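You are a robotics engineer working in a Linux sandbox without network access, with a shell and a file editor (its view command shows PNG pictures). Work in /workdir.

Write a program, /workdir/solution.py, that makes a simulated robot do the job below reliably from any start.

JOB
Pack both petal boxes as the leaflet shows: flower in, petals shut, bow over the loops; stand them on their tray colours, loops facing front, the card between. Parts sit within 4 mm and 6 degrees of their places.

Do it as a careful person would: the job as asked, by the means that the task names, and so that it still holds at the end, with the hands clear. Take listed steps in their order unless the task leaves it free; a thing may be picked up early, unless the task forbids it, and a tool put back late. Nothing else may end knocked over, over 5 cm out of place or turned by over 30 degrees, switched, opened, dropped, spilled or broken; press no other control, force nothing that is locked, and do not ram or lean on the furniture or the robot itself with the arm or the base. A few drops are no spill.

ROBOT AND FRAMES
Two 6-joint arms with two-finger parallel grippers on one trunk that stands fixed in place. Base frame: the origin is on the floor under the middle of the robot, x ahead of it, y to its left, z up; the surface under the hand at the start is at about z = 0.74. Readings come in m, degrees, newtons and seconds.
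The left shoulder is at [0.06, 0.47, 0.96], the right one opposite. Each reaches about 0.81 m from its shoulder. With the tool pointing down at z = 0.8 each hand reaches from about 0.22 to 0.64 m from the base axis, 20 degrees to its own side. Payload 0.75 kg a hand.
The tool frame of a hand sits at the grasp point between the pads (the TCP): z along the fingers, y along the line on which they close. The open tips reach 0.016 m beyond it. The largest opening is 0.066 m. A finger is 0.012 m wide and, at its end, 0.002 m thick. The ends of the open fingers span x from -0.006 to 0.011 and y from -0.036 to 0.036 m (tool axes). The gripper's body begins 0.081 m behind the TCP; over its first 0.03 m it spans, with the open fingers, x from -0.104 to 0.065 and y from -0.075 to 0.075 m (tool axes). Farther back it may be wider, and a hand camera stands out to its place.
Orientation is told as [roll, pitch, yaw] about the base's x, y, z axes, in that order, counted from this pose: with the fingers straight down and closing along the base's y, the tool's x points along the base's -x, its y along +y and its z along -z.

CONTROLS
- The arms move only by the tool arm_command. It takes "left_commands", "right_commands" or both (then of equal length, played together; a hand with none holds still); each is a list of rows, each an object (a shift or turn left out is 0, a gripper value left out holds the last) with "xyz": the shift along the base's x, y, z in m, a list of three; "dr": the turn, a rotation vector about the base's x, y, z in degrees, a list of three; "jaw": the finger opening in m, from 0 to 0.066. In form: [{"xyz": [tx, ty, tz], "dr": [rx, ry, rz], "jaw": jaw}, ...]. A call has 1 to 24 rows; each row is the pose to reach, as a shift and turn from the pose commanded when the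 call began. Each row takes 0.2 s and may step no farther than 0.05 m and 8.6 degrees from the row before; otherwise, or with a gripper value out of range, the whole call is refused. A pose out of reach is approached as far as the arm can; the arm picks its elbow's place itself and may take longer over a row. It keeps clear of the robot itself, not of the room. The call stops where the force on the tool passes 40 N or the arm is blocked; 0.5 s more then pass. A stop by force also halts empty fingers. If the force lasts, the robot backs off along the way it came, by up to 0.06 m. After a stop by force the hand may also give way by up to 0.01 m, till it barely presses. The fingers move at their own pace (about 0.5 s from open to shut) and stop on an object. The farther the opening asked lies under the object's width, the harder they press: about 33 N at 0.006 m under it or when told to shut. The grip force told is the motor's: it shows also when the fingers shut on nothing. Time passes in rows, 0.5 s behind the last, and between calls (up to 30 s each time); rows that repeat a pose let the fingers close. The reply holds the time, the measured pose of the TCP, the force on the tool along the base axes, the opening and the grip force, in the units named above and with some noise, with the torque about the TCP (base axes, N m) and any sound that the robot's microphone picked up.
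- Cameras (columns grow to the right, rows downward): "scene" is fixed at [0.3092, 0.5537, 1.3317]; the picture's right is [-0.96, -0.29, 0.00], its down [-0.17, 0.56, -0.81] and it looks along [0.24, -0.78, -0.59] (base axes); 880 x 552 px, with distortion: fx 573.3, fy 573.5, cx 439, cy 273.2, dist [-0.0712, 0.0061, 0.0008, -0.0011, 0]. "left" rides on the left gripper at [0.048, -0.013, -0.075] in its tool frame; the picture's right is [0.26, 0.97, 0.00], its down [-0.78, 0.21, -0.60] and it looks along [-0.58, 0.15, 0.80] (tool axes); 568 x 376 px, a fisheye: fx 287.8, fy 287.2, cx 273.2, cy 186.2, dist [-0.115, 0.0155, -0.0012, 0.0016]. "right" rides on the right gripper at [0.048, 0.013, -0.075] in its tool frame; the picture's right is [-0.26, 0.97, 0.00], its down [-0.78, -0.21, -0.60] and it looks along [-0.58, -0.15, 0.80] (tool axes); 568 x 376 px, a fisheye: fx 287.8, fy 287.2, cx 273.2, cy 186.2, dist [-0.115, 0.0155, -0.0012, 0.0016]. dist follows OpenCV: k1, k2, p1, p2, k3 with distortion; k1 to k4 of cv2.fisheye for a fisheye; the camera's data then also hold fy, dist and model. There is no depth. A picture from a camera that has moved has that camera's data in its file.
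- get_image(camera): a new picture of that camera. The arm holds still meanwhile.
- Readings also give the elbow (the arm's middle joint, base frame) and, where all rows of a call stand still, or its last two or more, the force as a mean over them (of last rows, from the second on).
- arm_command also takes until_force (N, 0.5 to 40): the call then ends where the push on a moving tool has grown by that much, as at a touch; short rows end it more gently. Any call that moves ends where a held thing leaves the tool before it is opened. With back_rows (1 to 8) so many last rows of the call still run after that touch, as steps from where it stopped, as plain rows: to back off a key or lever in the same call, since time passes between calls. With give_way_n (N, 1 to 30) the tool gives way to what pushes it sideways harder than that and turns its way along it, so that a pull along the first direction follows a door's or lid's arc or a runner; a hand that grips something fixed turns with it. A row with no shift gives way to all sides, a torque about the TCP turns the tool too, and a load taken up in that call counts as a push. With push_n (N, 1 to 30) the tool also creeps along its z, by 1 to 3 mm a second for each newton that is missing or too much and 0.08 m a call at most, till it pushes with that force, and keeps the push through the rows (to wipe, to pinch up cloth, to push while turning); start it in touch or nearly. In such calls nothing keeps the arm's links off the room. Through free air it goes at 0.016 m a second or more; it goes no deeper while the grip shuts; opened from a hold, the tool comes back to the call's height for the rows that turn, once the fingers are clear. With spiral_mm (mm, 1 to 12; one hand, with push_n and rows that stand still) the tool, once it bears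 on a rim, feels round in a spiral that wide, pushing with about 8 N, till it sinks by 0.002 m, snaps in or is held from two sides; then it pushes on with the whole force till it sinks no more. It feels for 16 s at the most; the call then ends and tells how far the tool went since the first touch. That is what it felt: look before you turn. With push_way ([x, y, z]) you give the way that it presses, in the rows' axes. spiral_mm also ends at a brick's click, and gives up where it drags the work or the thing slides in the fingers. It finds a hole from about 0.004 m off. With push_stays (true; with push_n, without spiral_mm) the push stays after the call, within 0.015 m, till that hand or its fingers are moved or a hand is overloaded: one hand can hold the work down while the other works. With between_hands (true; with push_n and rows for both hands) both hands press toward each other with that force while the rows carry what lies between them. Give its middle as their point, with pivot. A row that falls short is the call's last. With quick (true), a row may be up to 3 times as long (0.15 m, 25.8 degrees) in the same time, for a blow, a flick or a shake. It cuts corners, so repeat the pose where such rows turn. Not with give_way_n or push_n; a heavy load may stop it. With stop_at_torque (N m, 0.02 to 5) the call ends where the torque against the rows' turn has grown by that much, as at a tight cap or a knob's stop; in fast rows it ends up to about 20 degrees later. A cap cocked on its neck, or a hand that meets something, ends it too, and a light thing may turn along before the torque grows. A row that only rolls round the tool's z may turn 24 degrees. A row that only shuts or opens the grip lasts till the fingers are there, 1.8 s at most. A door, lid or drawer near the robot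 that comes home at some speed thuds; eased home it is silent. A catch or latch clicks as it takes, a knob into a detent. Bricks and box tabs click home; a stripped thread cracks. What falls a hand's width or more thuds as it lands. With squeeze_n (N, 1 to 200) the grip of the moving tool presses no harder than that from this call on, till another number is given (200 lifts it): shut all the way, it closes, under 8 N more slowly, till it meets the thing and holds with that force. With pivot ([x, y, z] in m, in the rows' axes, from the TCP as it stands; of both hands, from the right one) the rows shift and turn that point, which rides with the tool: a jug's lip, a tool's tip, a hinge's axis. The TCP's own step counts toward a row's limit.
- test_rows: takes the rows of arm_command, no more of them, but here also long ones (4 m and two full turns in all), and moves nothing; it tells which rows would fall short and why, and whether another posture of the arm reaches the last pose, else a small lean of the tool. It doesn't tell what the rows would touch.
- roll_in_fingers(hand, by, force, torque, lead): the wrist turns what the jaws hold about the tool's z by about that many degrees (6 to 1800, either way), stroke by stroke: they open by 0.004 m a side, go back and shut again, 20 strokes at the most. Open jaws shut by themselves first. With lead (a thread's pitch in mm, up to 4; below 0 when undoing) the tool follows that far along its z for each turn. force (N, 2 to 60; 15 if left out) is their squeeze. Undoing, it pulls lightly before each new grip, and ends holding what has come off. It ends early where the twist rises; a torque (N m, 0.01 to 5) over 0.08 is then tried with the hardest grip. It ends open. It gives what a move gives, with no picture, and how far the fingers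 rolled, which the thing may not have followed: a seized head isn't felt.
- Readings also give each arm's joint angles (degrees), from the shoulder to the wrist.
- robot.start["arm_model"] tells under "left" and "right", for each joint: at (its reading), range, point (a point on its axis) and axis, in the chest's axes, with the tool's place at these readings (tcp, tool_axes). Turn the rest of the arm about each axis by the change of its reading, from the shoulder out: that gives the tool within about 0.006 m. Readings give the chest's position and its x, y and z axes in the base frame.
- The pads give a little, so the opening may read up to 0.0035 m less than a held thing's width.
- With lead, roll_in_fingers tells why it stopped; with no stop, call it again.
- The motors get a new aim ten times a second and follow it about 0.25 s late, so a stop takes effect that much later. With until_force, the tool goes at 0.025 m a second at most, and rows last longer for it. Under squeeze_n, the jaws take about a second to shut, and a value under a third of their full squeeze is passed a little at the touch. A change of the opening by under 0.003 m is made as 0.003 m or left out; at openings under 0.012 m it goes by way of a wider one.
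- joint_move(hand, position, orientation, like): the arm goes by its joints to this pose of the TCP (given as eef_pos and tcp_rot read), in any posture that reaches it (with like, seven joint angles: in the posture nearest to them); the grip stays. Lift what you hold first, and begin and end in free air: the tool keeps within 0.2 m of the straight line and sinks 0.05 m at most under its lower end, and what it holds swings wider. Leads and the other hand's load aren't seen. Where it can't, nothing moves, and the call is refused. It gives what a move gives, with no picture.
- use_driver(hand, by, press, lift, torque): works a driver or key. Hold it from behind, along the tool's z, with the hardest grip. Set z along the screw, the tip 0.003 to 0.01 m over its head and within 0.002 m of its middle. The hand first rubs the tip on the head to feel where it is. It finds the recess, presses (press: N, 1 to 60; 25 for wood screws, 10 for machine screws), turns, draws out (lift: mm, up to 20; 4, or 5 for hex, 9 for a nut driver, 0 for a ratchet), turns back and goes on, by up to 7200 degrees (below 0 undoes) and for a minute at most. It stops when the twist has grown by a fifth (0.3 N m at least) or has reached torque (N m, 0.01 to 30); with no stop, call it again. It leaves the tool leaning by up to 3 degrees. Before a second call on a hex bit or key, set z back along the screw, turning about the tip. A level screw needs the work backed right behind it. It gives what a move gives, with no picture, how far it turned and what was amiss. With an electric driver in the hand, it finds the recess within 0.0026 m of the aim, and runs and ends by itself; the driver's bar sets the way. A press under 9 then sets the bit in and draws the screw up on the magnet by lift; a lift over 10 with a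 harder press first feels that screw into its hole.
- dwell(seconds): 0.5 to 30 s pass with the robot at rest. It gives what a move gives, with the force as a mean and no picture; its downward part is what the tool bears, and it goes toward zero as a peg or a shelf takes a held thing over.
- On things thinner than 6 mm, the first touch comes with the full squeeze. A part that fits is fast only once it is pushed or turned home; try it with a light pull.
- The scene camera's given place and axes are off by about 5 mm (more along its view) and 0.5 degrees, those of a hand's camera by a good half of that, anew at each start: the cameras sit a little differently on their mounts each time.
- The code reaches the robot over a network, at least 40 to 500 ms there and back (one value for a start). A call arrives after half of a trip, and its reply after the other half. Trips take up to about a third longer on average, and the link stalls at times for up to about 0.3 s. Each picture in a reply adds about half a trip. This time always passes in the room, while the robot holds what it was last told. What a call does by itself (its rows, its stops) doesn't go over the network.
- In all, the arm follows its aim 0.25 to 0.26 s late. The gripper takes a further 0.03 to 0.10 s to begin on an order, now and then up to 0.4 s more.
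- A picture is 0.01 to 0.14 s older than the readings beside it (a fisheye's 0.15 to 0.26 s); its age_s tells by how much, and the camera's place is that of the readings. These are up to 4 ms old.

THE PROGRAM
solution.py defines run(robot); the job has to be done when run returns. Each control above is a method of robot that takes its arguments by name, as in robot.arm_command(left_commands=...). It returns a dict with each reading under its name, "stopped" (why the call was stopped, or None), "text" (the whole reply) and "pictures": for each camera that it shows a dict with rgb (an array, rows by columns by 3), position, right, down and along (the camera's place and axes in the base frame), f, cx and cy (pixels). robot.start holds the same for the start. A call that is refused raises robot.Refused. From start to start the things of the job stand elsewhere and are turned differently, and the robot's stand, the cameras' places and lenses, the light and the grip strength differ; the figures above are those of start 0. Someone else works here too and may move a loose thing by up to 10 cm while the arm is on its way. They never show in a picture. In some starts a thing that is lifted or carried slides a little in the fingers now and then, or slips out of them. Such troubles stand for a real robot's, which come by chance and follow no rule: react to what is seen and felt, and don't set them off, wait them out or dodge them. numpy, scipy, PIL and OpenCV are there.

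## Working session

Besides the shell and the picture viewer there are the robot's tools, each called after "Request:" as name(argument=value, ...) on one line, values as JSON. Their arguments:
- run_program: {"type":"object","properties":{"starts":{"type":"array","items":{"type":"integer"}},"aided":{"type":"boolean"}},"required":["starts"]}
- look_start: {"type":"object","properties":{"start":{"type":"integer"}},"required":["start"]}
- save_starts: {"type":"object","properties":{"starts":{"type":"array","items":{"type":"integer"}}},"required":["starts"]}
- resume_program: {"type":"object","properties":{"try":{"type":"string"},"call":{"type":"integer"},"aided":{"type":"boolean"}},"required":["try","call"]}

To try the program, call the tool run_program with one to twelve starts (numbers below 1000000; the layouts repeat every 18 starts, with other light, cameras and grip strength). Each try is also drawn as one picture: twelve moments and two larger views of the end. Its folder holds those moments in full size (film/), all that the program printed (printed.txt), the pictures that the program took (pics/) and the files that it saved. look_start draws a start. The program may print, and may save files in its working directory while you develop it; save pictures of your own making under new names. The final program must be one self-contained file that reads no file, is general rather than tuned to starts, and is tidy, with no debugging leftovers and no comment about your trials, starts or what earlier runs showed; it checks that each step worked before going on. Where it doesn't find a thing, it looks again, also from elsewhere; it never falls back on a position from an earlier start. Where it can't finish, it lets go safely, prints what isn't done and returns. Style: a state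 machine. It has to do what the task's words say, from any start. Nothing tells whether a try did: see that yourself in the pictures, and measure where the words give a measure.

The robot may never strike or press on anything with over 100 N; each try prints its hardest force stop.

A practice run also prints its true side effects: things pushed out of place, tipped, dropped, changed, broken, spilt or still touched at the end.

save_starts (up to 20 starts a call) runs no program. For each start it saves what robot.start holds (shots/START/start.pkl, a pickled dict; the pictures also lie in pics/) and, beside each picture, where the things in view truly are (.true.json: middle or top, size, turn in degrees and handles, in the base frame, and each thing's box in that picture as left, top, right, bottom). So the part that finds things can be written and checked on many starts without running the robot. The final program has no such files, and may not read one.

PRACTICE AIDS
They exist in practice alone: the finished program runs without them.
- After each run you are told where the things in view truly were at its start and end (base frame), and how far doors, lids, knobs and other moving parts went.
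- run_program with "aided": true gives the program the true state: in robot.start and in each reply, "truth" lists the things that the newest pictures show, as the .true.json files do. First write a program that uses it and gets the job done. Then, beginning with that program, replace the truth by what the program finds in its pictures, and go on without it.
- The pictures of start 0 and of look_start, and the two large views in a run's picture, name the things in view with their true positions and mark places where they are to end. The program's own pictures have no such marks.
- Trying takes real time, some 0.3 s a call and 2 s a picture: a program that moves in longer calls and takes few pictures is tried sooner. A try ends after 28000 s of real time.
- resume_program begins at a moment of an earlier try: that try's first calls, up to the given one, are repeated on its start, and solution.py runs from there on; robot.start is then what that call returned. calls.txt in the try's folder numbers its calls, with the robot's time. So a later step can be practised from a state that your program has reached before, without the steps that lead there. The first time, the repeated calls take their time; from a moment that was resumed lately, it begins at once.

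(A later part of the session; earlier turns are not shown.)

```bash
cd /workdir && cat runs/074_start1006/notes.txt | cut -c1-400; echo; cat runs/073_start1006/notes.txt | cut -c1-300 | tail -30; cat tmp/sk.py tmp/sk2.py
```

```text
rebuilt {'green box': array([ 0.34,  0.09,  0.75, 91.  ,  0.  ,  0.  , 19.8 , 36.8 ,  7.8 , 68.7 ]), 'pink box': array([   0.32,   -0.33,    0.74, -180.  ,    0.  ,    0.  ,   72.  ,   72.  ,   72.  ,   72.  ]), 'tray': array([  0.33,   0.  ,   0.74, -89.  ,   0.  ,   0.  ]), 'first bow': array([  0.25,  -0.23,   0.74, -21.  ,   0.  ,   0.  ]), 'second bow': array([  0.29,  -0.19,   0.74, -20.46, 
[ 0.68  0.07 -0.26 -2.14  0.45 -0.8 ] [0. 0. 0. 0. 0. 0.] [-0.    0.    0.    0.    0.03 -0.18]
  c7 l green box: fit 65 sight 100 sur 4 [336.7  90.2 753.   92.    0.6  -5.7  18.7  38.4   8.8  66.5] true [337  90 753] yaw 91.0 tilt 11.0 [19.8, 36.8, 7.8, 68.7]
  c7 l green box: fit 32 sight 100 sur 2 [336.7  89.9 746.   91.4   0.5  -0.2  13.9  20.1   2.7  16.4] true [337  90 753] yaw 91.0 tilt 11.0 [19.8, 36.8, 7.8, 68.7]
  c7 l green box: fit 36 sight 100 sur 6 [336.4  89.8 748.7  91.7   0.3  -0.3  23.5  25.2   2.6  26.6] true [337  90 753] yaw 91.0 tilt 11.0 [19.8, 36.8, 7.8, 68.7]
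  c7 l green box: fit 21 sight 99 sur 2 [337.   90.  751.9  92.1   0.2  -0.5  31.   44.4  36.   41.5] true [337  90 753] yaw 91.0 tilt 11.0 [19.8, 36.8, 7.8, 68.7]
  c7 l green box: fit 37 sight 93 sur 3 [337.3  90.  754.6  93.3   0.2  -0.3  54.8  45.   55.   57.6] true [337  90 753] yaw 91.0 tilt 11.0 [19.8, 36.8, 7.8, 68.7]
  c7 l green box: fit 32 sight 98 sur 2 [336.5  90.3 756.3  91.7  -0.2  -0.5  69.7  70.2  70.   60.4] true [337  90 753] yaw 91.0 tilt 11.0 [19.8, 36.8, 7.8, 68.7]
  c7 l green box: fit 15 sight 91 sur 2 [336.6  89.2 751.9  91.7  -7.7  -0.2  18.   23.2  58.   20.4] true [337  90 753] yaw 91.0 tilt 11.0 [19.8, 36.8, 7.8, 68.7]
  c7 l green box: fit 97 sight 100 sur 9 [336.5  90.4 752.1  91.5   0.3 -10.6  19.7  36.3   7.8  69.2] true [337  90 753] yaw 91.0 tilt 11.0 [19.8, 36.8, 7.8, 68.7]
  c7 l green box: fit 21 sight 99 sur 6 [337.1  90.1 751.5  91.6   8.1   0.2  58.   17.7   0.4  18.3] true [337  90 753] yaw 91.0 tilt 11.0 [19.8, 36.8, 7.8, 68.7]
  c7 l green box: fit 40 sight 100 sur 4 [338.1  90.1 751.6  92.6  -0.    7.8  11.6  58.    5.8  26.6] true [337  90 753] yaw 91.0 tilt 11.0 [19.8, 36.8, 7.8, 68.7]
[ 0.65  0.16 -0.35 -2.08  0.47 -0.83] [-0.01  0.04 -0.01  0.1  -0.03 -0.01] [-0.    0.    0.   -0.02  0.04 -0.18]
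pick [396.52  91.88 788.99] way [-6.09 -0.38 -0.  ]
before tip [417.02 103.77 871.93] read [417.33 101.56 873.85] w 0.066 [ 0.8 -1.1  2.5] [0.337, 0.09, 0.753] 11 [19.8, 36.8, 7.8, 68.7] [0.332, 0.0, 0.749] [0.335, 0.09, 0.768]
closed tip [398.23  88.76 802.67] read [398.97  86.65 804.57] w 0.0003 [ 1.2 -0.6  1.6] [0.337, 0.09, 0.753] 11 [19.5, 35.3, 7.8, 69.4] [0.332, 0.0, 0.749] [0.335, 0.089, 0.768]
pushed tip [394.46  88.08 806.97] read [395.15  85.98 808.84] w 0.0003 [ 8.8 -7.7 -2.4] [0.336, 0.09, 0.753] 11 [18.9, 33.2, 7.7, 69.5] [0.332, 0.0, 0.749] [0.334, 0.09, 0.768]
open tip [394.4   88.11 806.75] read [395.11  86.03 808.62] w 0.0203 [ 8.4 -6.2 -2.9] [0.336, 0.09, 0.753] 11 [18.9, 33.2, 7.7, 69.5] [0.332, 0.0, 0.749] [0.334, 0.09, 0.768]

rebuilt {'green box': array([ 0.34,  0.09,  0.75, 91.  ,  0.  ,  0.  , 19.8 , 36.8 ,  7.8 , 68.7 ]), 'pink box': array([   0.32,   -0.33,    0.74, -180.  ,    0.  ,    0.  ,   72.  ,   72.  ,   72.  ,   72.  ]), 'tray': array([  0.33,   0.  ,   0.74, -89.  ,   0.  ,   0.  ]), 'first bow': array([  0
  c7 l green box: fit 70 sight 100 sur 5 [336.7  90.2 752.9  91.8   0.7  -6.6  18.9  38.4   8.8  66.9] true [337  90 753] yaw 91.0 tilt 11.0 [19.8, 36.8, 7.8, 68.7]
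  c7 l green box: fit 30 sight 99 sur 3 [336.7  89.9 745.9  92.    0.4  -0.5  14.   21.3   1.4  17.5] true [337  90 753] yaw 91.0 tilt 11.0 [19.8, 36.8, 7.8, 68.7]
  c7 l green box: fit 35 sight 100 sur 6 [336.5  89.8 748.7  91.8   0.4  -0.3  22.9  27.9   2.6  24.6] true [337  90 753] yaw 91.0 tilt 11.0 [19.8, 36.8, 7.8, 68.7]
  c7 l green box: fit 22 sight 99 sur 2 [336.7  89.9 752.   92.2   0.3  -0.5  32.1  42.2  36.   42.8] true [337  90 753] yaw 91.0 tilt 11.0 [19.8, 36.8, 7.8, 68.7]
  c7 l green box: fit 37 sight 93 sur 3 [337.4  90.  754.6  93.3   0.1  -0.2  54.8  45.   55.   57.2] true [337  90 753] yaw 91.0 tilt 11.0 [19.8, 36.8, 7.8, 68.7]
  c7 l green box: fit 30 sight 98 sur 2 [336.5  90.3 756.3  91.7  -0.2  -0.5  69.6  69.4  70.   60.5] true [337  90 753] yaw 91.0 tilt 11.0 [19.8, 36.8, 7.8, 68.7]
  c7 l green box: fit 15 sight 90 sur 2 [336.5  89.3 752.   91.6  -7.7   0.   17.1  22.5  58.   20.3] true [337  90 753] yaw 91.0 tilt 11.0 [19.8, 36.8, 7.8, 68.7]
  c7 l green box: fit 97 sight 100 sur 9 [336.5  90.3 752.1  91.3   0.3 -10.5  19.6  36.3   7.8  69. ] true [337  90 753] yaw 91.0 tilt 11.0 [19.8, 36.8, 7.8, 68.7]
  c7 l green box: fit 22 sight 99 sur 5 [337.   90.1 751.5  91.2   8.2   0.2  58.   18.    1.3  18.7] true [337  90 753] yaw 91.0 tilt 11.0 [19.8, 36.8, 7.8, 68.7]
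  c7 l green box: fit 37 sight 100 sur 4 [338.2  90.1 751.6  92.5  -0.    7.9  19.   58.6   6.2  27.1] true [337  90 753] yaw 91.0 tilt 11.0 [19.8, 36.8, 7.8, 68.7]
  call 16 stopped None {'left hand out of reach, approached as far as the arm can': 'row 2 (row 2: the arm is stretched; short by 0.005 m and 0.0 degrees)'}
!! SINK: a move was stopped: left hand out of reach, approached as far as the arm can
== call 16 t 288 real 54 SINK green -> RECOVER
!! RECOVER: the left arm cannot follow a path
== call 20 t 292 real 58 RECOVER  -> RECOVER
END tray [0.332, 0.0] -89 | g [0, 7] z13 yaw -90 tilt 11 [19.8, 36.8, 7.8, 68.7] fl [0, -2] z15 t11 bow [269, 107] z-7 y-27 t0 | p [236, -15] z0 yaw -1 tilt 0 [71.8, 66.6, 71.9, 73.2] fl [-72, 194] z10 t0 bow [-98, -72] z6 y-21 t0 | card [303, 324] z33 y-27 t0
import sys,glob,pickle,numpy as np
sys.path.insert(0,'/workdir')
src=''.join(open(f).read() for f in sorted(glob.glob('/workdir/src/*.py')))
exec(src)
np.set_printoptions(precision=1,suppress=True,linewidth=200)
TN={'green':'yellow wax rose','pink':'purple wax peony'}
for pat in sys.argv[1:]:
  for d in sorted(glob.glob(f'/workdir/runs/{pat}*')):
    try: L=pickle.load(open(d+'/log.pkl','rb'))
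    except Exception as e: continue
    pics=[e for e in L if e[0]=='pic']
    for i,e in enumerate(pics):
        if 'press_flower' in e[2] and 'press_flower' not in pics[i-1][2]:
            T=pics[i-1][5]; at,x=e[6][0],e[6][1]
            tray=T['wooden favour tray']
            for c in POCKET_AT:
                hand='left' if Rz(tray['yaw'])[1,0]*POCKET_AT[c]>0 else 'right'
                if hand!=e[1]: continue
                def off(T):
                    t=T['wooden favour tray']; pk=np.array(t['centre'])+Rz(t['yaw'])@[POCKET_AT[c],0,0]
                    return (np.array(T[c+' favour box']['centre'])-pk)[:2]*1e3
                tv=x[at['tray']]; bel=(x[at[c+' box']][:3]-tv[:3]-Rz(tv[3])@[POCKET_AT[c],0,0])[:2]*1e3
                so=[p for p in pics[:i] if 'look' in p[2] and p[5][c+' favour box']['centre'][2]>0.753 and p[5][c+' favour box']['centre'][2]<0.76]
                res=[]; j=i
                while j<len(pics) and 'press_flower' in pics[j][2]:
                    b=pics[j][5][c+' favour box']; res.append('%s z%d t%d'%(off(pics[j][5]).round(),round(b['centre'][2]*1e3-740),b['tilt'])); j+=1
                print(d[-12:],c[0],'set',off(so[0][5]).round() if so else None,'before',off(T).round(),'t',T[c+' favour box']['tilt'],'bel',bel,'fl',((np.array(T[TN[c]]['centre'])-T[c+' favour box']['centre'])[:2]*1e3).round(),'->',*res)
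import sys,glob,pickle,numpy as np
src=''.join(open(f).read() for f in sorted(glob.glob('/workdir/src/*.py')))
exec(src)
np.set_printoptions(precision=1,suppress=True,linewidth=200)
rows=[]
for pat in sys.argv[1:]:
  for d in sorted(glob.glob(f'/workdir/runs/{pat}*')):
    try: L=pickle.load(open(d+'/log.pkl','rb'))
    except Exception as e: continue
    pics=[e for e in L if e[0]=='pic']
    for i,e in enumerate(pics[:-2]):
        H=e[6][5]
        if H and H[1].endswith('box') and 'look' in e[2] and e[4][H[0]+'_gripper_width']<0.01:
            c=H[1].split()[0]; n=pics[i+1]; T=n[5]
            if n[6][5]: continue
            t=T['wooden favour tray']; pk=np.array(t['centre'])+Rz(t['yaw'])@[POCKET_AT[c],0,0]
            off=(np.array(T[c+' favour box']['centre'])-pk)[:2]*1e3
            hand=np.array(n[4][H[0]+'_eef_pos']); side=np.sign(hand[0]-pk[0])
            def bel(E):
                at,x=E[6][0],E[6][1]; tv=x[at['tray']]
                return (x[at[c+' box']][:3]-tv[:3]-Rz(tv[3])@[POCKET_AT[c],0,0])[:2]*1e3
            t0=e[5]['wooden favour tray']
            rows.append((side,H[0]=='left',*off,*bel(pics[i+2]),*bel(n),*(np.subtract(t['centre'],t0['centre'])[:2]*1e3)))
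A=np.array(rows)
for s in (-1,1):
  for h in (0,1):
    B=A[(A[:,0]==s)&(A[:,1]==h)]
    if len(B): print('side',s,'left',h,len(B),'true',B[:,2:4].mean(0),B[:,2:4].std(0),'bel',B[:,4:6].mean(0),B[:,4:6].std(0),'err',(B[:,4:6]-B[:,2:4]).mean(0),(B[:,4:6]-B[:,2:4]).std(0),'expected',B[:,6:8].mean(0),B[:,6:8].std(0),'tray moved',B[:,8:].std(0))
print(np.sort(np.hypot(A[:,4],A[:,5]))[::-1][:40]); print(len(A))
print(A[np.hypot(A[:,2],A[:,3])>3.4])
```

```bash
cd /workdir && sed -n 1,380p src/b_vision.py
```

```text
# ---------------------------------------------------------------- pictures

# Colours as (log red/green, log blue/green), counted from those of the table's wood.
HUES = {"wood": (0, 0), "green": (-0.36, 0.17), "pink": (0.01, 0.39), "green felt": (-0.65, 0),
        "pink felt": (0.5, 0.57), "peony": (0, 0.77), "rose": (-0.12, -0.3), "bow": (-1.0, -0.28),
        "grey": (-0.18, 0.3), "brass": (0.14, -0.36)}
FRINGE = {"bow": ("green felt",)}       # what a colour turns into where it blurs with the wood
IN_FRONT = {"box": ("bow", "rose", "peony"), "tray": ("green", "pink", "grey")}      # colours that may hide a thing
HUE_INDEX = {name: i for i, name in enumerate(HUES)}
HAND_CAMERA = {
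    "left": (np.array([0.0481, -0.0127, -0.0748]),
             squared([[0.2561, -0.7755, -0.5771], [0.9667, 0.2056, 0.1527], [0, -0.5969, 0.8023]])),
    "right": (np.array([0.0481, 0.0127, -0.0748]),
              squared([[-0.2561, -0.7755, -0.5771], [0.9667, -0.2056, -0.1527], [0, -0.5969, 0.8023]]))}


def sample(image, uv):
    uv = np.clip(uv, -100, 5000).astype(np.float32)
    return cv2.remap(image, uv[..., 0], uv[..., 1], cv2.INTER_LINEAR, borderMode=cv2.BORDER_CONSTANT, borderValue=0)


def solid(mask, size=3):
    """A mask without its specks and thin fringes."""
    return cv2.morphologyEx(mask.astype(np.uint8), cv2.MORPH_OPEN, np.ones((size, size), np.uint8)) > 0


class Lens:
    def __init__(self, picture):
        self.fisheye = picture["model"] == "fisheye"
        self.f = np.array([picture["f"], picture["fy"]])
        self.centre = np.array([picture["cx"], picture["cy"]])
        self.dist = picture["dist"]
        height, width = picture["rgb"].shape[:2]
        self.grid = self.rays(np.stack(np.meshgrid(np.arange(width), np.arange(height)), -1)).astype(np.float32)

    def _spread(self, t):
        d, t2 = self.dist, t * t
        return 1 + t2 * (d[0] + t2 * (d[1] + t2 * (d[2] + t2 * d[3])))

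    def _warp(self, x, y):
        d, r2 = self.dist, x * x + y * y
        k = 1 + r2 * (d[0] + r2 * (d[1] + r2 * d[4]))
        return np.stack([x * k + 2 * d[2] * x * y + d[3] * (r2 + 2 * x * x),
                         y * k + d[2] * (r2 + 2 * y * y) + 2 * d[3] * x * y], -1)

    def project(self, points, pose):
        X = (points - pose[0]) @ pose[1]
        if self.fisheye:
            r = np.hypot(X[..., 0], X[..., 1]) + 1e-12
            t = np.arctan2(r, X[..., 2])
            return X[..., :2] * (t * self._spread(t) / r)[..., None] * self.f + self.centre
        flat = np.clip(X[..., :2] / np.maximum(X[..., 2:], 1e-3), -1.5, 1.5)
        return self._warp(flat[..., 0], flat[..., 1]) * self.f + self.centre

    def rays(self, uv):
        seen = (np.asarray(uv, float) - self.centre) / self.f
        if self.fisheye:
            t = bent = np.linalg.norm(seen, axis=-1, keepdims=True) + 1e-12
            for _ in range(12):
                t = bent / self._spread(t)
            return np.concatenate([seen / bent * np.sin(t), np.cos(t)], -1)
        flat = seen
        for _ in range(8):
            flat = flat + seen - self._warp(flat[..., 0], flat[..., 1])
        rays = np.concatenate([flat, np.ones_like(flat[..., :1])], -1)
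        return rays / np.linalg.norm(rays, axis=-1, keepdims=True)


def on_level(pose, rays, z=TABLE):
    """Where the rays of a camera meet a level plane."""
    d = rays @ pose[1].T
    return pose[0] + d * ((z - pose[0][2]) / np.minimum(d[..., 2], -1e-3))[..., None]


class View:
    """A picture whose pixels are sorted by colour."""

    def __init__(self, camera, picture, lens, arm=None, wood=None):
        self.camera, self.lens = camera, lens
        self.q, self.width = (arm.q, arm.width) if arm else (None, None)
        axes = np.transpose([picture[key] for key in ("right", "down", "along")])
        self.told = np.array(picture["position"]), squared(axes)
        self.rgb = cv2.GaussianBlur(picture["rgb"].astype(np.float32), (0, 0), 0.7)
        log = np.log(self.rgb + 4)
        colour = np.stack([log[..., 0] - log[..., 1], log[..., 2] - log[..., 1], log[..., 1]], -1)
        X, few = on_level(self.told, lens.grid[::4, ::4]), colour[::4, ::4]
        table = ((X[..., 0] > 0.22) & (X[..., 0] < 0.68) & (np.abs(X[..., 1]) < 0.6) & (few[..., 2] > 4)
                 & (few[..., 0] > 0.08) & (few[..., 1] < -0.24) & (few[..., 1] > -0.55))
        self.wood = np.median(few[table], 0) if table.sum() > 300 or wood is None else wood
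        self.hue, self.light = colour[..., :2] - self.wood[:2], colour[..., 2] - self.wood[2]
        glare = (self.rgb > 248).astype(np.float32)     # an overexposed channel gives only a bound
        miss, bias = self.hue[:, :, None] - np.float32(list(HUES.values())), glare[..., 1:2] - glare[..., ::2]
        self.kind = (np.where(miss * bias[:, :, None] > 0, 0.25 * miss, miss) ** 2).sum(-1).argmin(-1)
        self.dark = solid((self.light < -0.62) & self.shows("grey", "pink", "green")
                          | (self.light < -1.2) & ~self.shows("bow", "peony") | (self.light < -2))
        self.in_hand = False        # whether places are told in the hand's own frame, with z up along the fingers

    def shows(self, *names):
        return np.isin(self.kind, [HUE_INDEX[name] for name in names])

    def hide_fingers(self, pose):
        """The fingers mirror the wood's colour."""
        image = np.zeros(self.dark.shape, np.uint8)
        for side in (-1, 1):
            corners = self.lens.project((FINGER + [0, self.width / 2, 0]) * [1, side, 1], pose)
            cv2.fillConvexPoly(image, cv2.convexHull(np.round(corners).astype(np.int32)), 1)
        self.dark |= (image > 0) & self.shows("wood", "brass")

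    def grooves(self):
        return cv2.morphologyEx(self.light.astype(np.float32), cv2.MORPH_BLACKHAT, np.ones((13, 13), np.uint8)) > 0.55

    def mask(self, *names):
        return self.grooves() if names == ("slot",) else self.shows(*names) & ~self.dark

    def refine(self, points, normals):
        """Move edge points to where the colour is halfway between its two sides."""
        colours = sample(self.rgb, points[:, None] + normals[:, None] * np.linspace(-2.5, 2.5, 11)[:, None])
        change = colours[:, :1] - colours[:, -1:]
        share = np.clip(((colours - colours[:, -1:]) * change).sum(-1) / ((change * change).sum(-1) + 1e-6), 0, 1)
        return points + normals * ((share[:, 1:] + share[:, :-1]).sum(1) / 4 - 2.5)[:, None]

    def normals(self, points, tangents, pose):
        uv = self.lens.project(points, pose)
        along = self.lens.project(points + 0.01 * tangents, pose) - uv
        return uv, along[:, ::-1] * [1, -1] / (np.linalg.norm(along, axis=1, keepdims=True) + 1e-12)

    def draw(self, quads, pose, zoom=1):
        image = np.zeros(np.multiply(self.dark.shape, zoom), np.uint8)
        for quad in np.round((self.lens.project(quads, pose) * zoom + (zoom - 1) / 2) * 8).astype(np.int32):
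            cv2.fillConvexPoly(image, quad, 255, 8, 3)
        return image

    def match(self, shape, pose, mask, reach, hidden, lowest):
        """Pair the outline of a shape, above the lowest height, with edges of the mask up to reach pixels away.

        Gives the indices of the shape's points, the edge points, the normals, the number of points in sight
        and the number of points on the outline.
        """
        quads, points, tangents = shape
        uv, n = self.normals(points, tangents, pose)
        beside = uv[:, None] + n[:, None] * np.array([-2.2, -0.9, 0.9, 2.2])[:, None]
        filled = sample(self.draw(quads, pose, 2), beside * 2 + 0.5) > 128
        outward, inward = (filled == [1, 1, 0, 0]).all(1), (filled == [0, 0, 1, 1]).all(1)
        n[inward] *= -1
        index = np.nonzero((outward | inward) & (points[:, 2] > lowest))[0]
        if not len(index):
            return index, uv[:0], n[:0], 0, 0
        uv, n, k = uv[index], n[index], np.arange(-reach - 3, reach + 4.0)
        line = uv[:, None] + n[:, None] * k[:, None]
        inside = sample(mask.astype(np.float32), line)
        clear = sample((~hidden).astype(np.float32), line)
        span = len(k) - 6
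        clear = np.min([clear[:, i:i + span] for i in range(7)], 0) > 0.7
        step = clear * sum(inside[:, i:i + span] - inside[:, i + 4:i + 4 + span] for i in range(3)) / 3
        best = (step - 0.3 * np.abs(k[3:-3]) / reach).argmax(1)
        good = step[np.arange(len(best)), best] > 0.6
        edge = self.refine(uv + n * k[3:-3][best][:, None], n)
        return index[good], edge[good], n[good], int((good | clear[:, reach]).sum()), len(index)


# ---------------------------------------------------------------- shapes: (quads, edge points, their tangents)

def strip(a, b, across=0):
    """The surface between two polylines."""
    a, b = np.asarray(a, float), np.asarray(b, float)
    points = [(a[:-1] + a[1:]) / 2, (b[:-1] + b[1:]) / 2] + [a + (b - a) * (i + 0.5) / across for i in range(across)]
    tangents = [a[1:] - a[:-1], b[1:] - b[:-1]] + [b - a] * across
    return np.stack([a[:-1], a[1:], b[1:], b[:-1]], 1), np.vstack(points), np.vstack(tangents)


def joined(shapes):
    return tuple(np.concatenate(part) for part in zip(*shapes))


def placed(shape, p, R):
    return shape[0] @ R.T + p, shape[1] @ R.T + p, shape[2] @ R.T


def outline(corners, per_side):
    corners = np.asarray(corners, float)
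    t = np.linspace(0, len(corners), len(corners) * per_side + 1)
    return np.stack([np.interp(t, np.arange(len(corners) + 1), np.append(c, c[0])) for c in corners.T], 1)


def rectangle(half_x, half_y, z, per_side=6):
    return outline([[half_x, half_y, z], [-half_x, half_y, z], [-half_x, -half_y, z], [half_x, -half_y, z]], per_side)


def panel(corners, per_side=10):
    ring = outline(corners, per_side)
    return np.array([corners], float), (ring[1:] + ring[:-1]) / 2, ring[1:] - ring[:-1]


def block(half_x, half_y, low, high, per_side=10):
    a, b = rectangle(half_x, half_y, low, per_side), rectangle(half_x, half_y, high, per_side)
    uprights = strip(a[::per_side], b[::per_side], per_side // 2)
    return np.vstack([uprights[0], b[None, :-1:per_side]]), *joined([uprights, strip(a, b)])[1:]


CIRCLE = np.array([[np.cos(t), np.sin(t), 0] for t in np.linspace(0, 2 * np.pi, 25)])


def round_shape(*profile):
    """A solid of revolution from (radius, height) in mm."""
    rings = [(CIRCLE * radius + UP * z) / 1000 for radius, z in profile]
    return joined([strip(a, b) for a, b in zip(rings, rings[1:])])


def petal_edge(height, knots, inward, half_width):
    """The edge of a shut petal from its profile in mm; x runs inward from the crease and z up."""
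    t = np.linspace(0, 1, 17)
    return np.c_[CubicSpline(knots, inward)(t), PchipInterpolator(knots, half_width)(t), t * height] / 1000


CREASE, FLAT = np.array([0.028, 0, 0.0007]), 72.0      # FLAT: the petals' angle in an unfolded box
SIDE_EDGE = petal_edge(51.8, [0, 0.15, 0.3, 0.45, 0.6, 0.75, 0.88, 0.96, 1], [0, 0, 0.3, 1, 2.6, 5.5, 9.9, 14, 16.7],
                       [26.6, 26.1, 25.7, 24.8, 23.3, 20.1, 15.4, 9.7, 5.5])
LOOP_EDGE = petal_edge(62.9, [0, 0.15, 0.3, 0.45, 0.6, 0.75, 0.88, 1], [0, -0.8, -0.5, 0.8, 4, 10, 18.4, 28.9],
                       [26.5, 26.5, 26.1, 24.7, 21.5, 16, 9.6, 4])
CARDBOARD = 0.2, 0.55       # what a petal's thickness hides of its angle, on the far side of a box and on the near one
RING = np.array([0.0265, 0, 0.0701])
SIDE_PETAL = strip(SIDE_EDGE, SIDE_EDGE * [1, -1, 1], 5)
LOOP_PETAL = joined([strip(LOOP_EDGE, LOOP_EDGE * [1, -1, 1], 5),
                     strip(RING + CIRCLE[:, ::-1] * 0.0139, RING + CIRCLE[:, ::-1] * 0.0073)])
BOX_FLOOR = (rectangle(0.028, 0.028, 0.0007, 1)[None, :4], np.zeros((0, 3)), np.zeros((0, 3)))


def petal_frame(k, angle):
    """Origin and axes of a petal in its box; petals 0 and 2, on the box's x, carry the loops."""
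    return Rz(90 * k) @ CREASE, Rz(90 * k) @ Ry(angle) @ np.diag([-1.0, 1, 1])


def box_shape(angles):
    petals = [placed(SIDE_PETAL if k % 2 else LOOP_PETAL, *petal_frame(k, angles[k])) for k in range(4)]
    return joined(petals + [BOX_FLOOR])


def bow_shape():
    """The bow's collar runs along its y."""
    parts = [block(0.00825, 0.0205, 0, 0.012, 6)]
    out = (1 - CIRCLE[::2, :1]) / 2
    rise = UP * (0.0065 + 0.0058 * CIRCLE[::2, 1:2] * (0.55 + 0.75 * out))
    near, far = (np.array(a) + out * (np.array(b) - a) + rise
                 for a, b in (([0.009, 0.002, 0], [0.0265, 0.009, 0]), ([0.0055, 0.008, 0], [0.0195, 0.0205, 0])))
    parts += [strip(near * [i, j, 1], far * [i, j, 1], 3) for i in (-1, 1) for j in (-1, 1)]
    knots = [strip(CIRCLE[::3] * 0.0038 + [x, 0, 0.006], np.tile([x, 0, 0.006], (9, 1))) for x in (-0.008, 0.008)]
    return placed(joined(parts + knots), 0, 1.02 * np.eye(3))      # blur makes it look a little larger


def card_shape(sunk):
    """As much of the card as stands above this height."""
    corners = np.array([[0.035, 0, sunk], [0.035, 0, 0.05], [-0.035, 0, 0.05], [-0.035, 0, sunk], [0.035, 0, sunk]])
    front, back = corners + [0, 0.0005, 0], corners - [0, 0.0005, 0]
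    return joined([panel(front[:4], 24), panel(back[:4], 24), strip(front, back)])


def hollow(x, half, floor, rim, eye):
    """As much of the floor of a hollow in the tray as shows from the eye."""
    eye, half = eye - [x, 0, 0], np.array(half)
    seen = eye[:2] + (np.array([-half, half]) - eye[:2]) * (eye[2] - floor) / (eye[2] - rim)
    (x0, y0), (x1, y1) = np.clip(seen, -half, half)
    return panel([[x + a, b, floor] for a, b in ((x0, y0), (x1, y0), (x1, y1), (x0, y1))])


POCKET_AT = {"green": -0.09, "pink": 0.09}      # along the tray's x
POCKET_HALF, POCKET_FLOOR, POCKET_RIM, TRAY_TOP = 0.0297, 0.006, 0.0165, 0.018
TRAY_HALF = 0.1325, 0.041
TRAY, HOLDER = block(*TRAY_HALF, 0, TRAY_TOP), block(0.05, 0.03, 0, 0.02)
SLOT = panel([[0.036 * i, 0.0015 * j, POCKET_RIM] for i, j in ((1, 1), (-1, 1), (-1, -1), (1, -1))])
BOW = bow_shape()
FLOWERS = {"rose": round_shape((10, 1), (16, 7), (18.6, 15), (17, 23), (10, 29), (0, 30)),
           "peony": round_shape((12.3, 1), (18, 7), (16.4, 13), (9.2, 19), (0, 21.5))}

ROUGH = {"flower": 0.0015}      # by how much a kind of thing differs from its shape


def frame(values):
    """Place and axes of a thing; its values begin with x, y, z, yaw and its lean about the base's x and y."""
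    return values[:3], turn([values[4], values[5], 0]) @ Rz(values[3])


def values_of(p, R):
    axis = np.cross(UP, R[:, 2])
    lean = axis / (np.linalg.norm(axis) + 1e-12) * np.degrees(np.arccos(np.clip(R[2, 2], -1, 1)))
    return np.r_[p, heading(turn(-lean) @ R[:, 0]), lean[:2]]


def kind_of(name):
    return "flower" if name in FLOWERS else name.split()[-1]


def sees_slot(tray, eye):
    p, R = frame(tray)
    return np.linalg.norm(eye - p) < 0.26 and abs((eye - p) @ R[:, 1]) < 0.4 * (eye - p)[2]


def looks_of(name, values, eye):
    """The coloured parts of a thing, as {colour: shape}.

    A box's further values are its petals' angles; the card's is the depth to which it is sunk in a slot.
    """
    kind, (p, R) = kind_of(name), frame(values)
    if kind == "tray":
        parts = {colour + " felt": hollow(x, [POCKET_HALF] * 2, POCKET_FLOOR, POCKET_RIM, R.T @ (eye - p))
                 for colour, x in POCKET_AT.items()}
        parts["slot"] = SLOT
    elif kind == "box":
        parts = {name.split()[0]: box_shape(values[6:])}
    elif kind == "card":
        parts = {"grey": card_shape(values[6])}
    else:
        parts = {"bow": BOW} if kind == "bow" else {name: FLOWERS[name]}
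    return {colour: placed(shape, p, R) for colour, shape in parts.items()}


# ---------------------------------------------------------------- the fingers, seen by their own camera

# The corners of a finger's end in the tool frame, with y counted from its pad.
FINGER = np.array([[8.79, 0, 15.9], [-1.34, 0, 15.88], [-22.31, 5.33, -48],
                   [9.07, 1.86, 14.13], [20.41, 23.05, -39.5]]) / 1000


def finger_edges(width):
    """Points on the outlines of both fingers, their tangents, and a point inside the finger for each."""
    lines = ((*FINGER[0:2], np.linspace(0.25, 0.75, 5)), (*FINGER[1:3], np.linspace(0.06, 0.6, 16)),
             (*FINGER[3:5], np.linspace(0.06, 0.7, 16)))
    side = np.array([0, width / 2, 0])
    points = np.vstack([a + (b - a) * t[:, None] for a, b, t in lines]) + side
    tangents = np.vstack([np.tile(b - a, (len(t), 1)) for a, b, t in lines])
    inner = np.tile(side + [0.004, 0.005, -0.008], (len(points), 1))
    return [np.vstack([part, part * [1, -1, 1]]) for part in (points, tangents, inner)]


def mounted(hand, mount):
    return HAND_CAMERA[hand][0] + mount[:3], turn(mount[3:]) @ HAND_CAMERA[hand][1]


def find_mount(view):
    """How the camera sits on its hand, from the outline of the open fingers."""
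    spread = np.array([0.003] * 3 + [0.25] * 3)
    points, tangents, inner = finger_edges(view.width)
    z = np.zeros(6)
    for reach in (25, 20, 12, 8, 5, 3, 3):
        pose = mounted(view.camera, z * spread)
        uv, n = view.normals(points, tangents, pose)
        n *= np.sign(((uv - view.lens.project(inner, pose)) * n).sum(1))[:, None]
        k = np.arange(-reach - 2, reach + 3.0)
        red = sample(view.rgb[..., 0], uv[:, None] + n[:, None] * k[:, None])
        rise = (red[:, 4:] + red[:, 3:-1] - red[:, 1:-3] - red[:, :-4]) / 2 * (red[:, :-4] < 95)
        good = rise.max(1) > 30
        edge = view.refine(uv + n * k[2:-2][rise.argmax(1)][:, None], n)

        def misses(z):
            return ((view.lens.project(points, mounted(view.camera, z * spread)) - edge) * n).sum(1)[good]
        r = misses(z)
        J = np.transpose([(misses(z + 1e-3 * e) - r) / 1e-3 for e in np.eye(6)])
        w = 1 / (max(reach / 3, 0.7) ** 2 + r * r)
        z = z - np.linalg.solve((J.T * w) @ J + np.eye(6), (J.T * w) @ r + z)
    return z * spread, int((np.abs(r) < 0.7).sum())


# ---------------------------------------------------------------- the gaps between petals, seen from close by

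def petal_rim(profile, heights, k, angle, beside):
    """Points, in the box's frame, on that edge of petal k which meets the petal beside it."""
    origin, axes = petal_frame(k, angle)
    return origin + (CubicSpline(profile[:, 2], profile)(heights) * [1, 1 if (beside - k) % 4 == 1 else -1, 1]) @ axes.T


def across(uv, outward):
    """The normals of curves in a picture."""
    along = np.gradient(uv, axis=-2)
    n = along[..., ::-1] * [1, -1] / np.linalg.norm(along, axis=-1, keepdims=True)
    return n * np.sign((n * outward).sum(-1, keepdims=True))


def brightening(image, uv, normals):
    return sample(image, uv + 1.3 * normals) - sample(image, uv - 1.3 * normals)
```

```bash
cd /workdir && ls runs | sed 's/_start.*//' | uniq -c | tail -22; timeout 500 python3 tmp/sk2.py 06[0-8] 070
```

```text
      1 053
      1 054
      1 055
      1 056
      1 057
      6 058
      9 059
      1 060
      1 061
      1 062
      1 063
      9 064
      1 065
      1 066
     12 067
     12 068
     12 069
      2 070
      1 071
      1 072
      1 073
      1 074
side -1 left 1 1 true [-0.7 -0.9] [0. 0.] bel [ 1.1 -0.1] [0. 0.] err [1.8 0.8] [0. 0.] expected [ 1.6 -0.5] [0. 0.] tray moved [0. 0.]
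side 1 left 0 35 true [ 1.6 -0. ] [1.6 1.1] bel [0.4 0.2] [1.5 0.8] err [-1.1  0.2] [0.7 0.8] expected [0.2 0.1] [1.  0.8] tray moved [0. 0.]
side 1 left 1 34 true [0.9 0.1] [1.5 1.1] bel [0.4 0.7] [1.2 1.1] err [-0.4  0.7] [1.  0.7] expected [0.1 0.1] [0.9 0.8] tray moved [0. 0.]
[4.5 3.9 3.7 3.4 2.7 2.5 2.5 2.5 2.4 2.3 2.2 2.2 2.2 2.2 2.2 2.2 2.2 2.1 2.1 2.  2.  1.9 1.9 1.8 1.8 1.7 1.7 1.6 1.6 1.6 1.6 1.5 1.5 1.5 1.5 1.4 1.4 1.4 1.4 1.3]
70
[[ 1.   0.  -3.  -2.  -4.4 -0.6 -2.8 -1.2  0.   0. ]
 [ 1.   0.   5.   0.   3.7  0.4  2.5  0.3  0.   0. ]
 [ 1.   1.  -4.1 -0.9 -0.4  1.8  1.1 -2.   0.   0. ]
 [ 1.   0.   3.6 -0.   1.2  1.   1.5  1.   0.   0. ]
 [ 1.   0.   3.6  1.   1.4  0.4  1.   0.1  0.   0. ]
 [ 1.   1.   3.4 -1.   1.1 -0.  -0.5 -0.6  0.   0. ]]
```

```bash
cd /workdir && sed -n 380,760p src/b_vision.py
```

```text
def fit_loop_petal(view, pose, colour, box, near, covered):
    """The box's values at which the edges of its near loop petal fit the picture, or None."""
    rims = np.array([petal_rim(LOOP_EDGE, np.linspace(0.018, 0.048, 31), near, 0, k) for k in (1, 3)])
    spread, z = np.r_[0.0015, 0.0015, 0.002, 1.5, np.zeros(6)], np.zeros(10)
    light, bright, petal = view.light.astype(np.float32), view.rgb.sum(-1), view.mask(colour).astype(np.float32)

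    def seen(z):
        p, R = frame(box + z * spread)
        return view.lens.project(p + rims @ R.T, pose)
    for reach in (20, 12, 6, 3, 3):
        uv, k = seen(z), np.arange(-reach, reach + 0.1, 0.5)
        n, uv = across(uv, uv - uv[::-1]).reshape(-1, 1, 2), uv.reshape(-1, 1, 2)
        line = uv + n * k[:, None]
        usable = (brightening(light, line, n) < -0.3) & (sample(petal, line - 4 * n) > 0.5)
        fall = -brightening(bright, line, n) * (usable & (sample(covered, line) == 0))
        good, n = fall.max(1) > 50, n[:, 0]
        edge = view.refine(uv[:, 0] + n * k[fall.argmax(1)][:, None], n)

        def misses(z):
            return ((seen(z).reshape(-1, 2) - edge) * n).sum(1)[good]
        for _ in range(3):
            r = misses(z)
            J = np.transpose([(misses(z + 1e-3 * e) - r) / 1e-3 for e in np.eye(10)])
            w = 0.25 / (max(reach / 5, 0.5) ** 2 + r * r)
            z = z - np.linalg.solve((J.T * w) @ J + np.eye(10), (J.T * w) @ r + z)
    good[good] = np.abs(r) < 1
    return box + z * spread if good.reshape(2, -1).sum(1).min() >= 10 else None


def gauge(view, pose, colour, box):
    """A box's values with its side petals' angles, from the dark gaps beside the near loop petal; or None."""
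    near = 0 if (pose[0] - box[:3]) @ frame(box)[1][:, 0] > 0 else 2
    covered = cv2.dilate(solid(view.mask("bow"), 4).astype(np.float32), np.ones((7, 7), np.uint8))
    box = fit_loop_petal(view, pose, colour, box, near, covered)
    if box is None:
        return None
    (p, R), angles = frame(box), np.arange(1.5, 20, 0.1)
    for k in (1, 3):
        rims = np.array([petal_rim(SIDE_EDGE, np.linspace(0.023, 0.041, 19), k, angle, near) for angle in angles])
        uv = view.lens.project(p + rims @ R.T, pose)
        free, motion = sample(covered, uv) == 0, np.gradient(uv, angles, axis=0)
        n = across(uv, motion)
        rises = np.clip(brightening(view.light.astype(np.float32), uv, n), -0.5, 0.5) * free
        rise = rises.sum(1) / np.maximum(free.sum(1), 8)
        least = max(0.07, 0.4 * rise.max())
        peaks = [i for i in range(1, len(rise)) if rise[i] == rise[max(0, i - 10):i + 11].max() > least]
        if not peaks:
            return None
        i = peaks[0]
        off, lever = ((view.refine(uv[i], n[i]) - uv[i]) * n[i]).sum(1), (motion[i] * n[i]).sum(1)
        weight = np.maximum(rises[i], 0) ** 2 * lever
        near_side = (pose[0] - p) @ R[:, 1] * (2 - k) > 0
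        box[6 + k] = angles[i] + (weight @ off) / (weight @ lever) + CARDBOARD[int(near_side)]
    return box


# ---------------------------------------------------------------- finding things in a picture

def on_work_area(p):
    return 0.19 < p[0] < 0.72 and abs(p[1]) < 0.56


def blobs(view, pose, colour, z):
    """Patches of a colour, largest first, as (place at the height z, area in pixels)."""
    _, _, stats, middles = cv2.connectedComponentsWithStats(solid(view.mask(colour), 2).astype(np.uint8))
    found = [(on_level(pose, view.lens.rays(middle), z), area)
             for middle, area in zip(middles[1:], stats[1:, 4]) if area > 12]
    return sorted((blob for blob in found if on_work_area(blob[0])), key=lambda blob: -blob[1])[:8]


def overlay(view, pose, quads, worth):
    """How well a silhouette fits the picture at its best shift (0 to 1), and that shift in pixels."""
    image = view.draw(quads, pose)
    x, y, width, height = cv2.boundingRect(image)
    if width * height == 0:
        return 0, np.zeros(2)
    rim, reach = 2 + max(width, height) // 25, 3 + max(width, height) // 3
    inside = np.pad(image[y:y + height, x:x + width] > 0, rim).astype(np.float32)
    around = cv2.dilate(inside, np.ones((2 * rim + 1,) * 2, np.uint8)) - inside
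    margin = rim + reach
    window = np.pad(worth, margin)[y:y + height + 2 * margin, x:x + width + 2 * margin]
    template = inside / inside.sum() - around / around.sum()
    _, best, _, at = cv2.minMaxLoc(cv2.matchTemplate(window, template, cv2.TM_CCORR))
    return best / 2, np.array(at) - reach


def search_tray(view, pose, values):
    ends = [[p for p, area in blobs(view, pose, colour + " felt", TABLE + 0.01)
             if 0.2 < area / max(1, np.count_nonzero(view.draw(rectangle(0.03, 0.03, 0, 1)[None, :4] + p, pose))) < 1.3]
            for colour in POCKET_AT]
    return [np.r_[(a + b)[:2] / 2, values[2], heading(b - a), values[4:]]
            for a in ends[0] for b in ends[1] if abs(np.linalg.norm(b - a) - 0.18) < 0.025]


def stands_in_wood(view, pose, card):
    """The leaflet and the arms have grey patches too, but only the card has its wooden holder all round it."""
    p, R = frame(card)
    top = placed(HOLDER, np.r_[p[:2], TABLE], R)[0][-1:]
    holder = view.draw(top, pose) > view.draw(placed(card_shape(card[6]), p, R)[0], pose)
    return np.count_nonzero(view.mask("wood") & holder) > 0.84 * np.count_nonzero(holder)


def search(view, pose, name, values):
    """Values at which a thing that lies like this, but elsewhere, would fit the picture; the best first."""
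    kind = kind_of(name)
    if kind == "tray":
        return search_tray(view, pose, values)
    (colour, shape), = looks_of(name, np.r_[0, 0, values[2], 0, values[4:]], pose[0]).items()
    level = shape[0][..., 2].mean()
    covered = view.dark | view.mask(*IN_FRONT.get(kind, ("green", "pink")))
    worth = np.where(view.mask(colour), 1, np.where(covered, 0, -1)).astype(np.float32)
    found = []
    for p, area in blobs(view, pose, colour, level):
        p = p * [1, 1, 0]
        size = [np.count_nonzero(view.draw(placed(shape, p, Rz(a))[0], pose)) for a in (0, 60, 120)]
        if not 0.12 * min(size) < area < 1.6 * max(size):
            continue
        for yaws in [[values[3]]] if kind == "flower" else [range(0, 90, 6), range(90, 180, 6)]:
            at = p
            for _ in range(2):
                score, shift, yaw = max(((*overlay(view, pose, placed(shape, at, Rz(a))[0], worth), a) for a in yaws),
                                        key=lambda trial: trial[0])
                at = on_level(pose, view.lens.rays(view.lens.project(at + UP * level, pose) + shift), level) * [1, 1, 0]
                yaws = [yaw] if kind == "flower" else range(yaw - 8, yaw + 9, 2)
            there = np.r_[at[:2], values[2], values[3] + wrap(yaw - values[3], 180), values[4:]]
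            if score > 0.42 and on_work_area(at) and (kind != "card" or stands_in_wood(view, pose, there)):
                found.append((score, there))
    return [values for _, values in sorted(found, key=lambda item: -item[0])]


# ---------------------------------------------------------------- what is known of the arms and the things

Fit = namedtuple("Fit", "x P fitting in_sight surprise")


class World:
    """A Kalman filter over the cameras' and joints' errors and the things' places, fed with outlines."""

    WOBBLE = [0.0005] * 3 + [0.12] * 3     # what a hand's pose differs by from picture to picture
    BEND = [0.2, 0.25, 0.25, 0.4, 0.4, 0.4]      # what its joints' errors differ by from posture to posture

    def __init__(self):
        self.at, self.x, self.P, self.view = {}, np.zeros(0), np.zeros((0, 0)), None
        self.put("scene", np.zeros(6), [0.005] * 3 + [0.5] * 3)
        for hand in SIDE:
            self.put(hand, np.zeros(6), [0.8, 0.7, 0.7, 1.8, 1.8, 1.8])
            self.put(hand + " mount", np.zeros(6), [0.003] * 3 + [0.3] * 3)
            self.new_posture(hand)

    def __getitem__(self, name):
        return self.x[self.at[name]].copy()

    def put(self, name, value, spread):
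        if name not in self.at:
            self.at[name] = np.arange(len(value)) + len(self.x)
            self.x, self.P = np.pad(self.x, (0, len(value))), np.pad(self.P, (0, len(value)))
        i = self.at[name]
        self.x[i] = value
        self.P[i], self.P[:, i] = 0, 0
        self.P[i, i] = np.square(spread)

    def loosen(self, name, spread):
        i = self.at[name][:len(spread)]
        self.P[i, i] += np.square(spread)

    def spread(self, name):
        return np.sqrt(np.diag(self.P)[self.at[name]])

    def new_posture(self, hand):
        self.put(hand + " bend", np.zeros(6), self.BEND)

    def offset(self, hand, x=None):
        x = self.x if x is None else x
        return x[self.at[hand]] + x[self.at[hand + " bend"]]

    def camera(self, view, x=None):
        if view is not self.view:
            self.put("wobble", np.zeros(6), self.WOBBLE)
            self.view = view
        x = self.x if x is None else x
        if view.camera == "scene":
            error = x[self.at["scene"]]
            return view.told[0] + error[:3], turn(error[3:]) @ view.told[1]
        at, axes = mounted(view.camera, x[self.at[view.camera + " mount"]])
        if view.in_hand:
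            return DOWN @ at, DOWN @ axes
        p, R = forward(view.camera, view.q + self.offset(view.camera, x))
        wobble = x[self.at["wobble"]]
        p, R = p + wobble[:3], turn(wobble[3:]) @ R
        return p + R @ at, R @ axes

    def fit(self, view, name, start, reaches):
        """Fit a thing to a view, beginning at the values start.

        Gives the state and covariance that follow, the share of the outline that fits, the share of it that
        is in sight, and the surprise (a chi-square) at the change.
        """
        self.camera(view)
        hand = view.camera
        lens = np.concatenate([self.at[key] for key in ([hand] if hand == "scene" else
                                                        ["wobble", hand, hand + " bend", hand + " mount"])])
        own = self.at[name]
        index = np.concatenate([lens, own])
        scale = np.sqrt(np.diag(self.P))[index]
        prior = np.linalg.inv(self.P[np.ix_(index, index)] / np.outer(scale, scale) + 1e-9 * np.eye(len(index)))
        kind = kind_of(name)
        dark = view.dark & ~view.grooves() if kind == "tray" else view.dark
        hidden = dark | solid(view.mask(*IN_FRONT.get(kind, ())), 4)
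        foot_in_shade = kind == "box" and start[6:].mean() < 40
        lowest = start[2] + 0.014 if foot_in_shade else -np.inf
        x = self.x.copy()
        x[own] = start
        pixel = np.linalg.norm(self.camera(view)[0] - start[:3] - UP * 0.02) / view.lens.f[0]
        rough = ROUGH.get(kind, 0) / pixel
        for reach in np.maximum(reaches, int(2.5 * rough)):
            pose = self.camera(view, x)
            shapes = looks_of(name, x[own], pose[0])
            pairs = {colour: view.match(shape, pose, view.mask(colour, *FRINGE.get(colour, ())), reach, hidden, lowest)
                     for colour, shape in shapes.items() if colour != "slot" or sees_slot(x[own], pose[0])}
            shares = {colour: pair[3] / max(pair[4], 1) for colour, pair in pairs.items()}
            pairs = {colour: pair for colour, pair in pairs.items() if shares[colour] >= 0.6 * max(shares.values())}
            edges, normals = (np.vstack([pair[k] for pair in pairs.values()]) for k in (1, 2))

            def misses(shapes, pose):
                points = np.vstack([shapes[colour][1][pair[0]] for colour, pair in pairs.items()])
                return ((view.lens.project(points, pose) - edges) * normals).sum(1)
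            r, J = misses(shapes, pose), np.zeros((len(edges), len(index)))
            for column, i in enumerate(index):
                nudged = x.copy()
                nudged[i] += 1e-3 * scale[column]
                J[:, column] = ((misses(shapes, self.camera(view, nudged)) if column < len(lens) else
                                 misses(looks_of(name, nudged[own], pose[0]), pose)) - r) / 1e-3
            now, step, soft = (x - self.x)[index] / scale, np.zeros(len(index)), max(0.6, reach / 6, rough)
            for _ in range(5):
                w = 1 / (9 * (soft ** 2 + (r + J @ step) ** 2))
                information = (J.T * w) @ J + prior
                step = -np.linalg.solve(information, (J.T * w) @ r + prior @ now)
            x[index] += step * scale
        change = (x - self.x)[index] / scale
        gain = (self.P[:, index] / scale) @ prior
        P = self.P - gain @ (np.linalg.inv(prior) - np.linalg.inv(information)) @ gain.T
        close = max(1.5, 0.0007 / pixel) if kind in ("box", "tray") else max(2.5, 0.0015 / pixel, 2 * rough)
        fitting = (np.abs(r) < close).sum() / max(sum(pair[3] for pair in pairs.values()), 12)
        return Fit(self.x + gain @ change, (P + P.T) / 2, fitting, max(shares.values()), float(change @ prior @ change))


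BOWS = ("first bow", "second bow")
THINGS = ("green box", "pink box", "tray", *BOWS, "rose", "peony", "card")


def lying(name, fallen=False):
    """The values of a thing as it is laid out, and how far they may differ where only a search has placed it.

    A thing that has fallen may lie on or against another.
    """
    kind = kind_of(name)
    more = {"box": [FLAT] * 4, "card": [0.012]}.get(kind, [])
    height, lean, petals = (0.012, 0.2 if kind == "flower" else 8, 6) if fallen else (0.0003, 0.2, 1.5)
    return (np.r_[0, 0, TABLE + 0.008 * (kind == "card"), 0, 0, 0, more],
            np.r_[0.03, 0.03, height, 0.1 if kind == "flower" else 10, lean, lean,
                  [petals if kind == "box" else 0.0003] * len(more)])


class Eyes:
    """Takes pictures and keeps the world's picture of the things and the arms up to date."""

    def __init__(self, robot, arms):
        self.robot, self.arms, self.world = robot, arms, World()
        self.lenses, self.wood = {}, {}
        self.sightings = dict.fromkeys(THINGS, 0)       # 0: the thing's place is not known
        self.loose = set(THINGS)                        # the things that have not been put in their places
        self.fallen = set()
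        self.uncalibrated = set(SIDE)
        for name in THINGS:
            self.world.put(name, *lying(name))

    def view(self, camera, picture=None):
        if picture is None:
            if camera in SIDE:
                self.arms.rest()
            picture = self.robot.get_image(camera=camera)["pictures"][camera]
        if camera not in self.lenses:
            self.lenses[camera] = Lens(picture)
        view = View(camera, picture, self.lenses[camera], self.arms.arm.get(camera), self.wood.get(camera))
        self.wood[camera] = view.wood
        if camera in self.uncalibrated and view.width > OPEN - 0.002:
            self.calibrate(view)
        if camera in SIDE:
            view.hide_fingers(mounted(camera, self.world[camera + " mount"]))
        return view

    def calibrate(self, view):
        mount, support = find_mount(view)
        if support >= 35:
            self.world.put(view.camera + " mount", mount, [0.0005] * 3 + [0.15] * 3)
            self.uncalibrated.discard(view.camera)

    def lose(self, name):
        """Have a thing sought anew."""
        self.sightings[name] = 0
        if name not in self.loose:
            self.loose.add(name)
            self.fallen.add(name)

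    def new_posture(self, hand):
        self.world.new_posture(hand)
        self.arms[hand].offset = self.world.offset(hand)

    def accept(self, name, fit):
        self.world.x, self.world.P = fit.x, fit.P
        self.sightings[name] += 1
        for hand in SIDE:
            self.arms[hand].offset = self.world.offset(hand)
        return True

    def follow(self, view, name, fitting=0.6):
        """Refine the place of a thing that is about where it is thought to be; gives whether it shows there."""
        world, kind = self.world, kind_of(name)
        world.loosen(name, [0.0004, 0.0004, 0.0001, 3 if kind == "bow" else 0.2, 0, 0] + [0.5] * 4 * (kind == "box"))
        fit = world.fit(view, name, world[name], self.reaches(view, name))
        return fit.fitting > fitting and fit.in_sight > 0.25 and fit.surprise < 60 and self.accept(name, fit)

    def reaches(self, view, name):
        """How many pixels away to seek a thing's edges, round by round."""
        first = np.clip(0.011 * view.lens.f[0] / np.linalg.norm(view.told[0] - self.world[name][:3]), 10, 26)
        return [int(reach) for reach in np.geomspace(first, 3, 4 + int(first > 14))] + [3]

    def attempt(self, view, name, values, spread, reaches):
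        """Fit a thing that is taken to be about here, whatever was known of it."""
        world = self.world
        world.camera(view)
        before = world.x.copy(), world.P.copy()
        world.put(name, values, spread)
        fit = world.fit(view, name, values, reaches)
        world.x, world.P = before
        return fit

    def choose(self, view, name, guesses, spread, reaches):
        """Fit a thing from each of several guesses and keep the best; gives whether it shows."""
        best = max((self.attempt(view, name, np.array(guess), np.array(spread), reaches) for guess in guesses),
                   key=lambda fit: (fit.fitting - 0.5) * fit.in_sight)
        return best.fitting > 0.55 and best.in_sight > 0.3 and self.accept(name, best)

    def candidates(self, view, name, values):
        """Where a search puts a thing; it does not stray far, and one bow is not taken for the other."""
        world, known, pose = self.world, self.sightings[name], self.world.camera(view)
        twins = [world[other] for other in BOWS if name in BOWS and other != name and self.sightings[other]]

        def apart(a, b):
            a, b = a[:3] - pose[0], b[:3] - pose[0]
            return np.linalg.norm(a - b * a[2] / b[2])
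        for start in search(view, pose, name, values)[:4]:
            away = apart(start, world[name]) if known else 0.04
            if (away < 0.15 and all(apart(start, twin) > min(away, 0.04) for twin in twins)
                    and (name in self.loose or abs(start[3] - values[3]) < 35)):
                yield start

    def sight(self, view, name):
        """Look for a thing, also away from its known place; gives whether it shows."""
        world, loose = self.world, name in self.loose
        if self.sightings[name] and self.follow(view, name, 0.75 if loose else 0.6):
            return True
        values, spread = lying(name, name in self.fallen)
        values[3] = world[name][3]
        if not loose:
            values, spread = world[name], np.maximum(spread, world.spread(name))
        fits = []
        for start in list(self.candidates(view, name, values)):
            fit = world.fit(view, name, start, (5, 4, 3, 3)) if self.sightings[name] else None
            if fit is None or fit.surprise > 40 or fit.fitting < 0.7:
                reaches = (5, 4, 3, 3) if loose and name not in self.fallen else self.reaches(view, name)
                fit = self.attempt(view, name, start, spread, reaches)
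            fits.append(fit)
        fits = [fit for fit in fits if fit.fitting > 0.6 and fit.in_sight > 0.45]
        return bool(fits) and self.accept(name, max(fits, key=lambda fit: fit.fitting))
```

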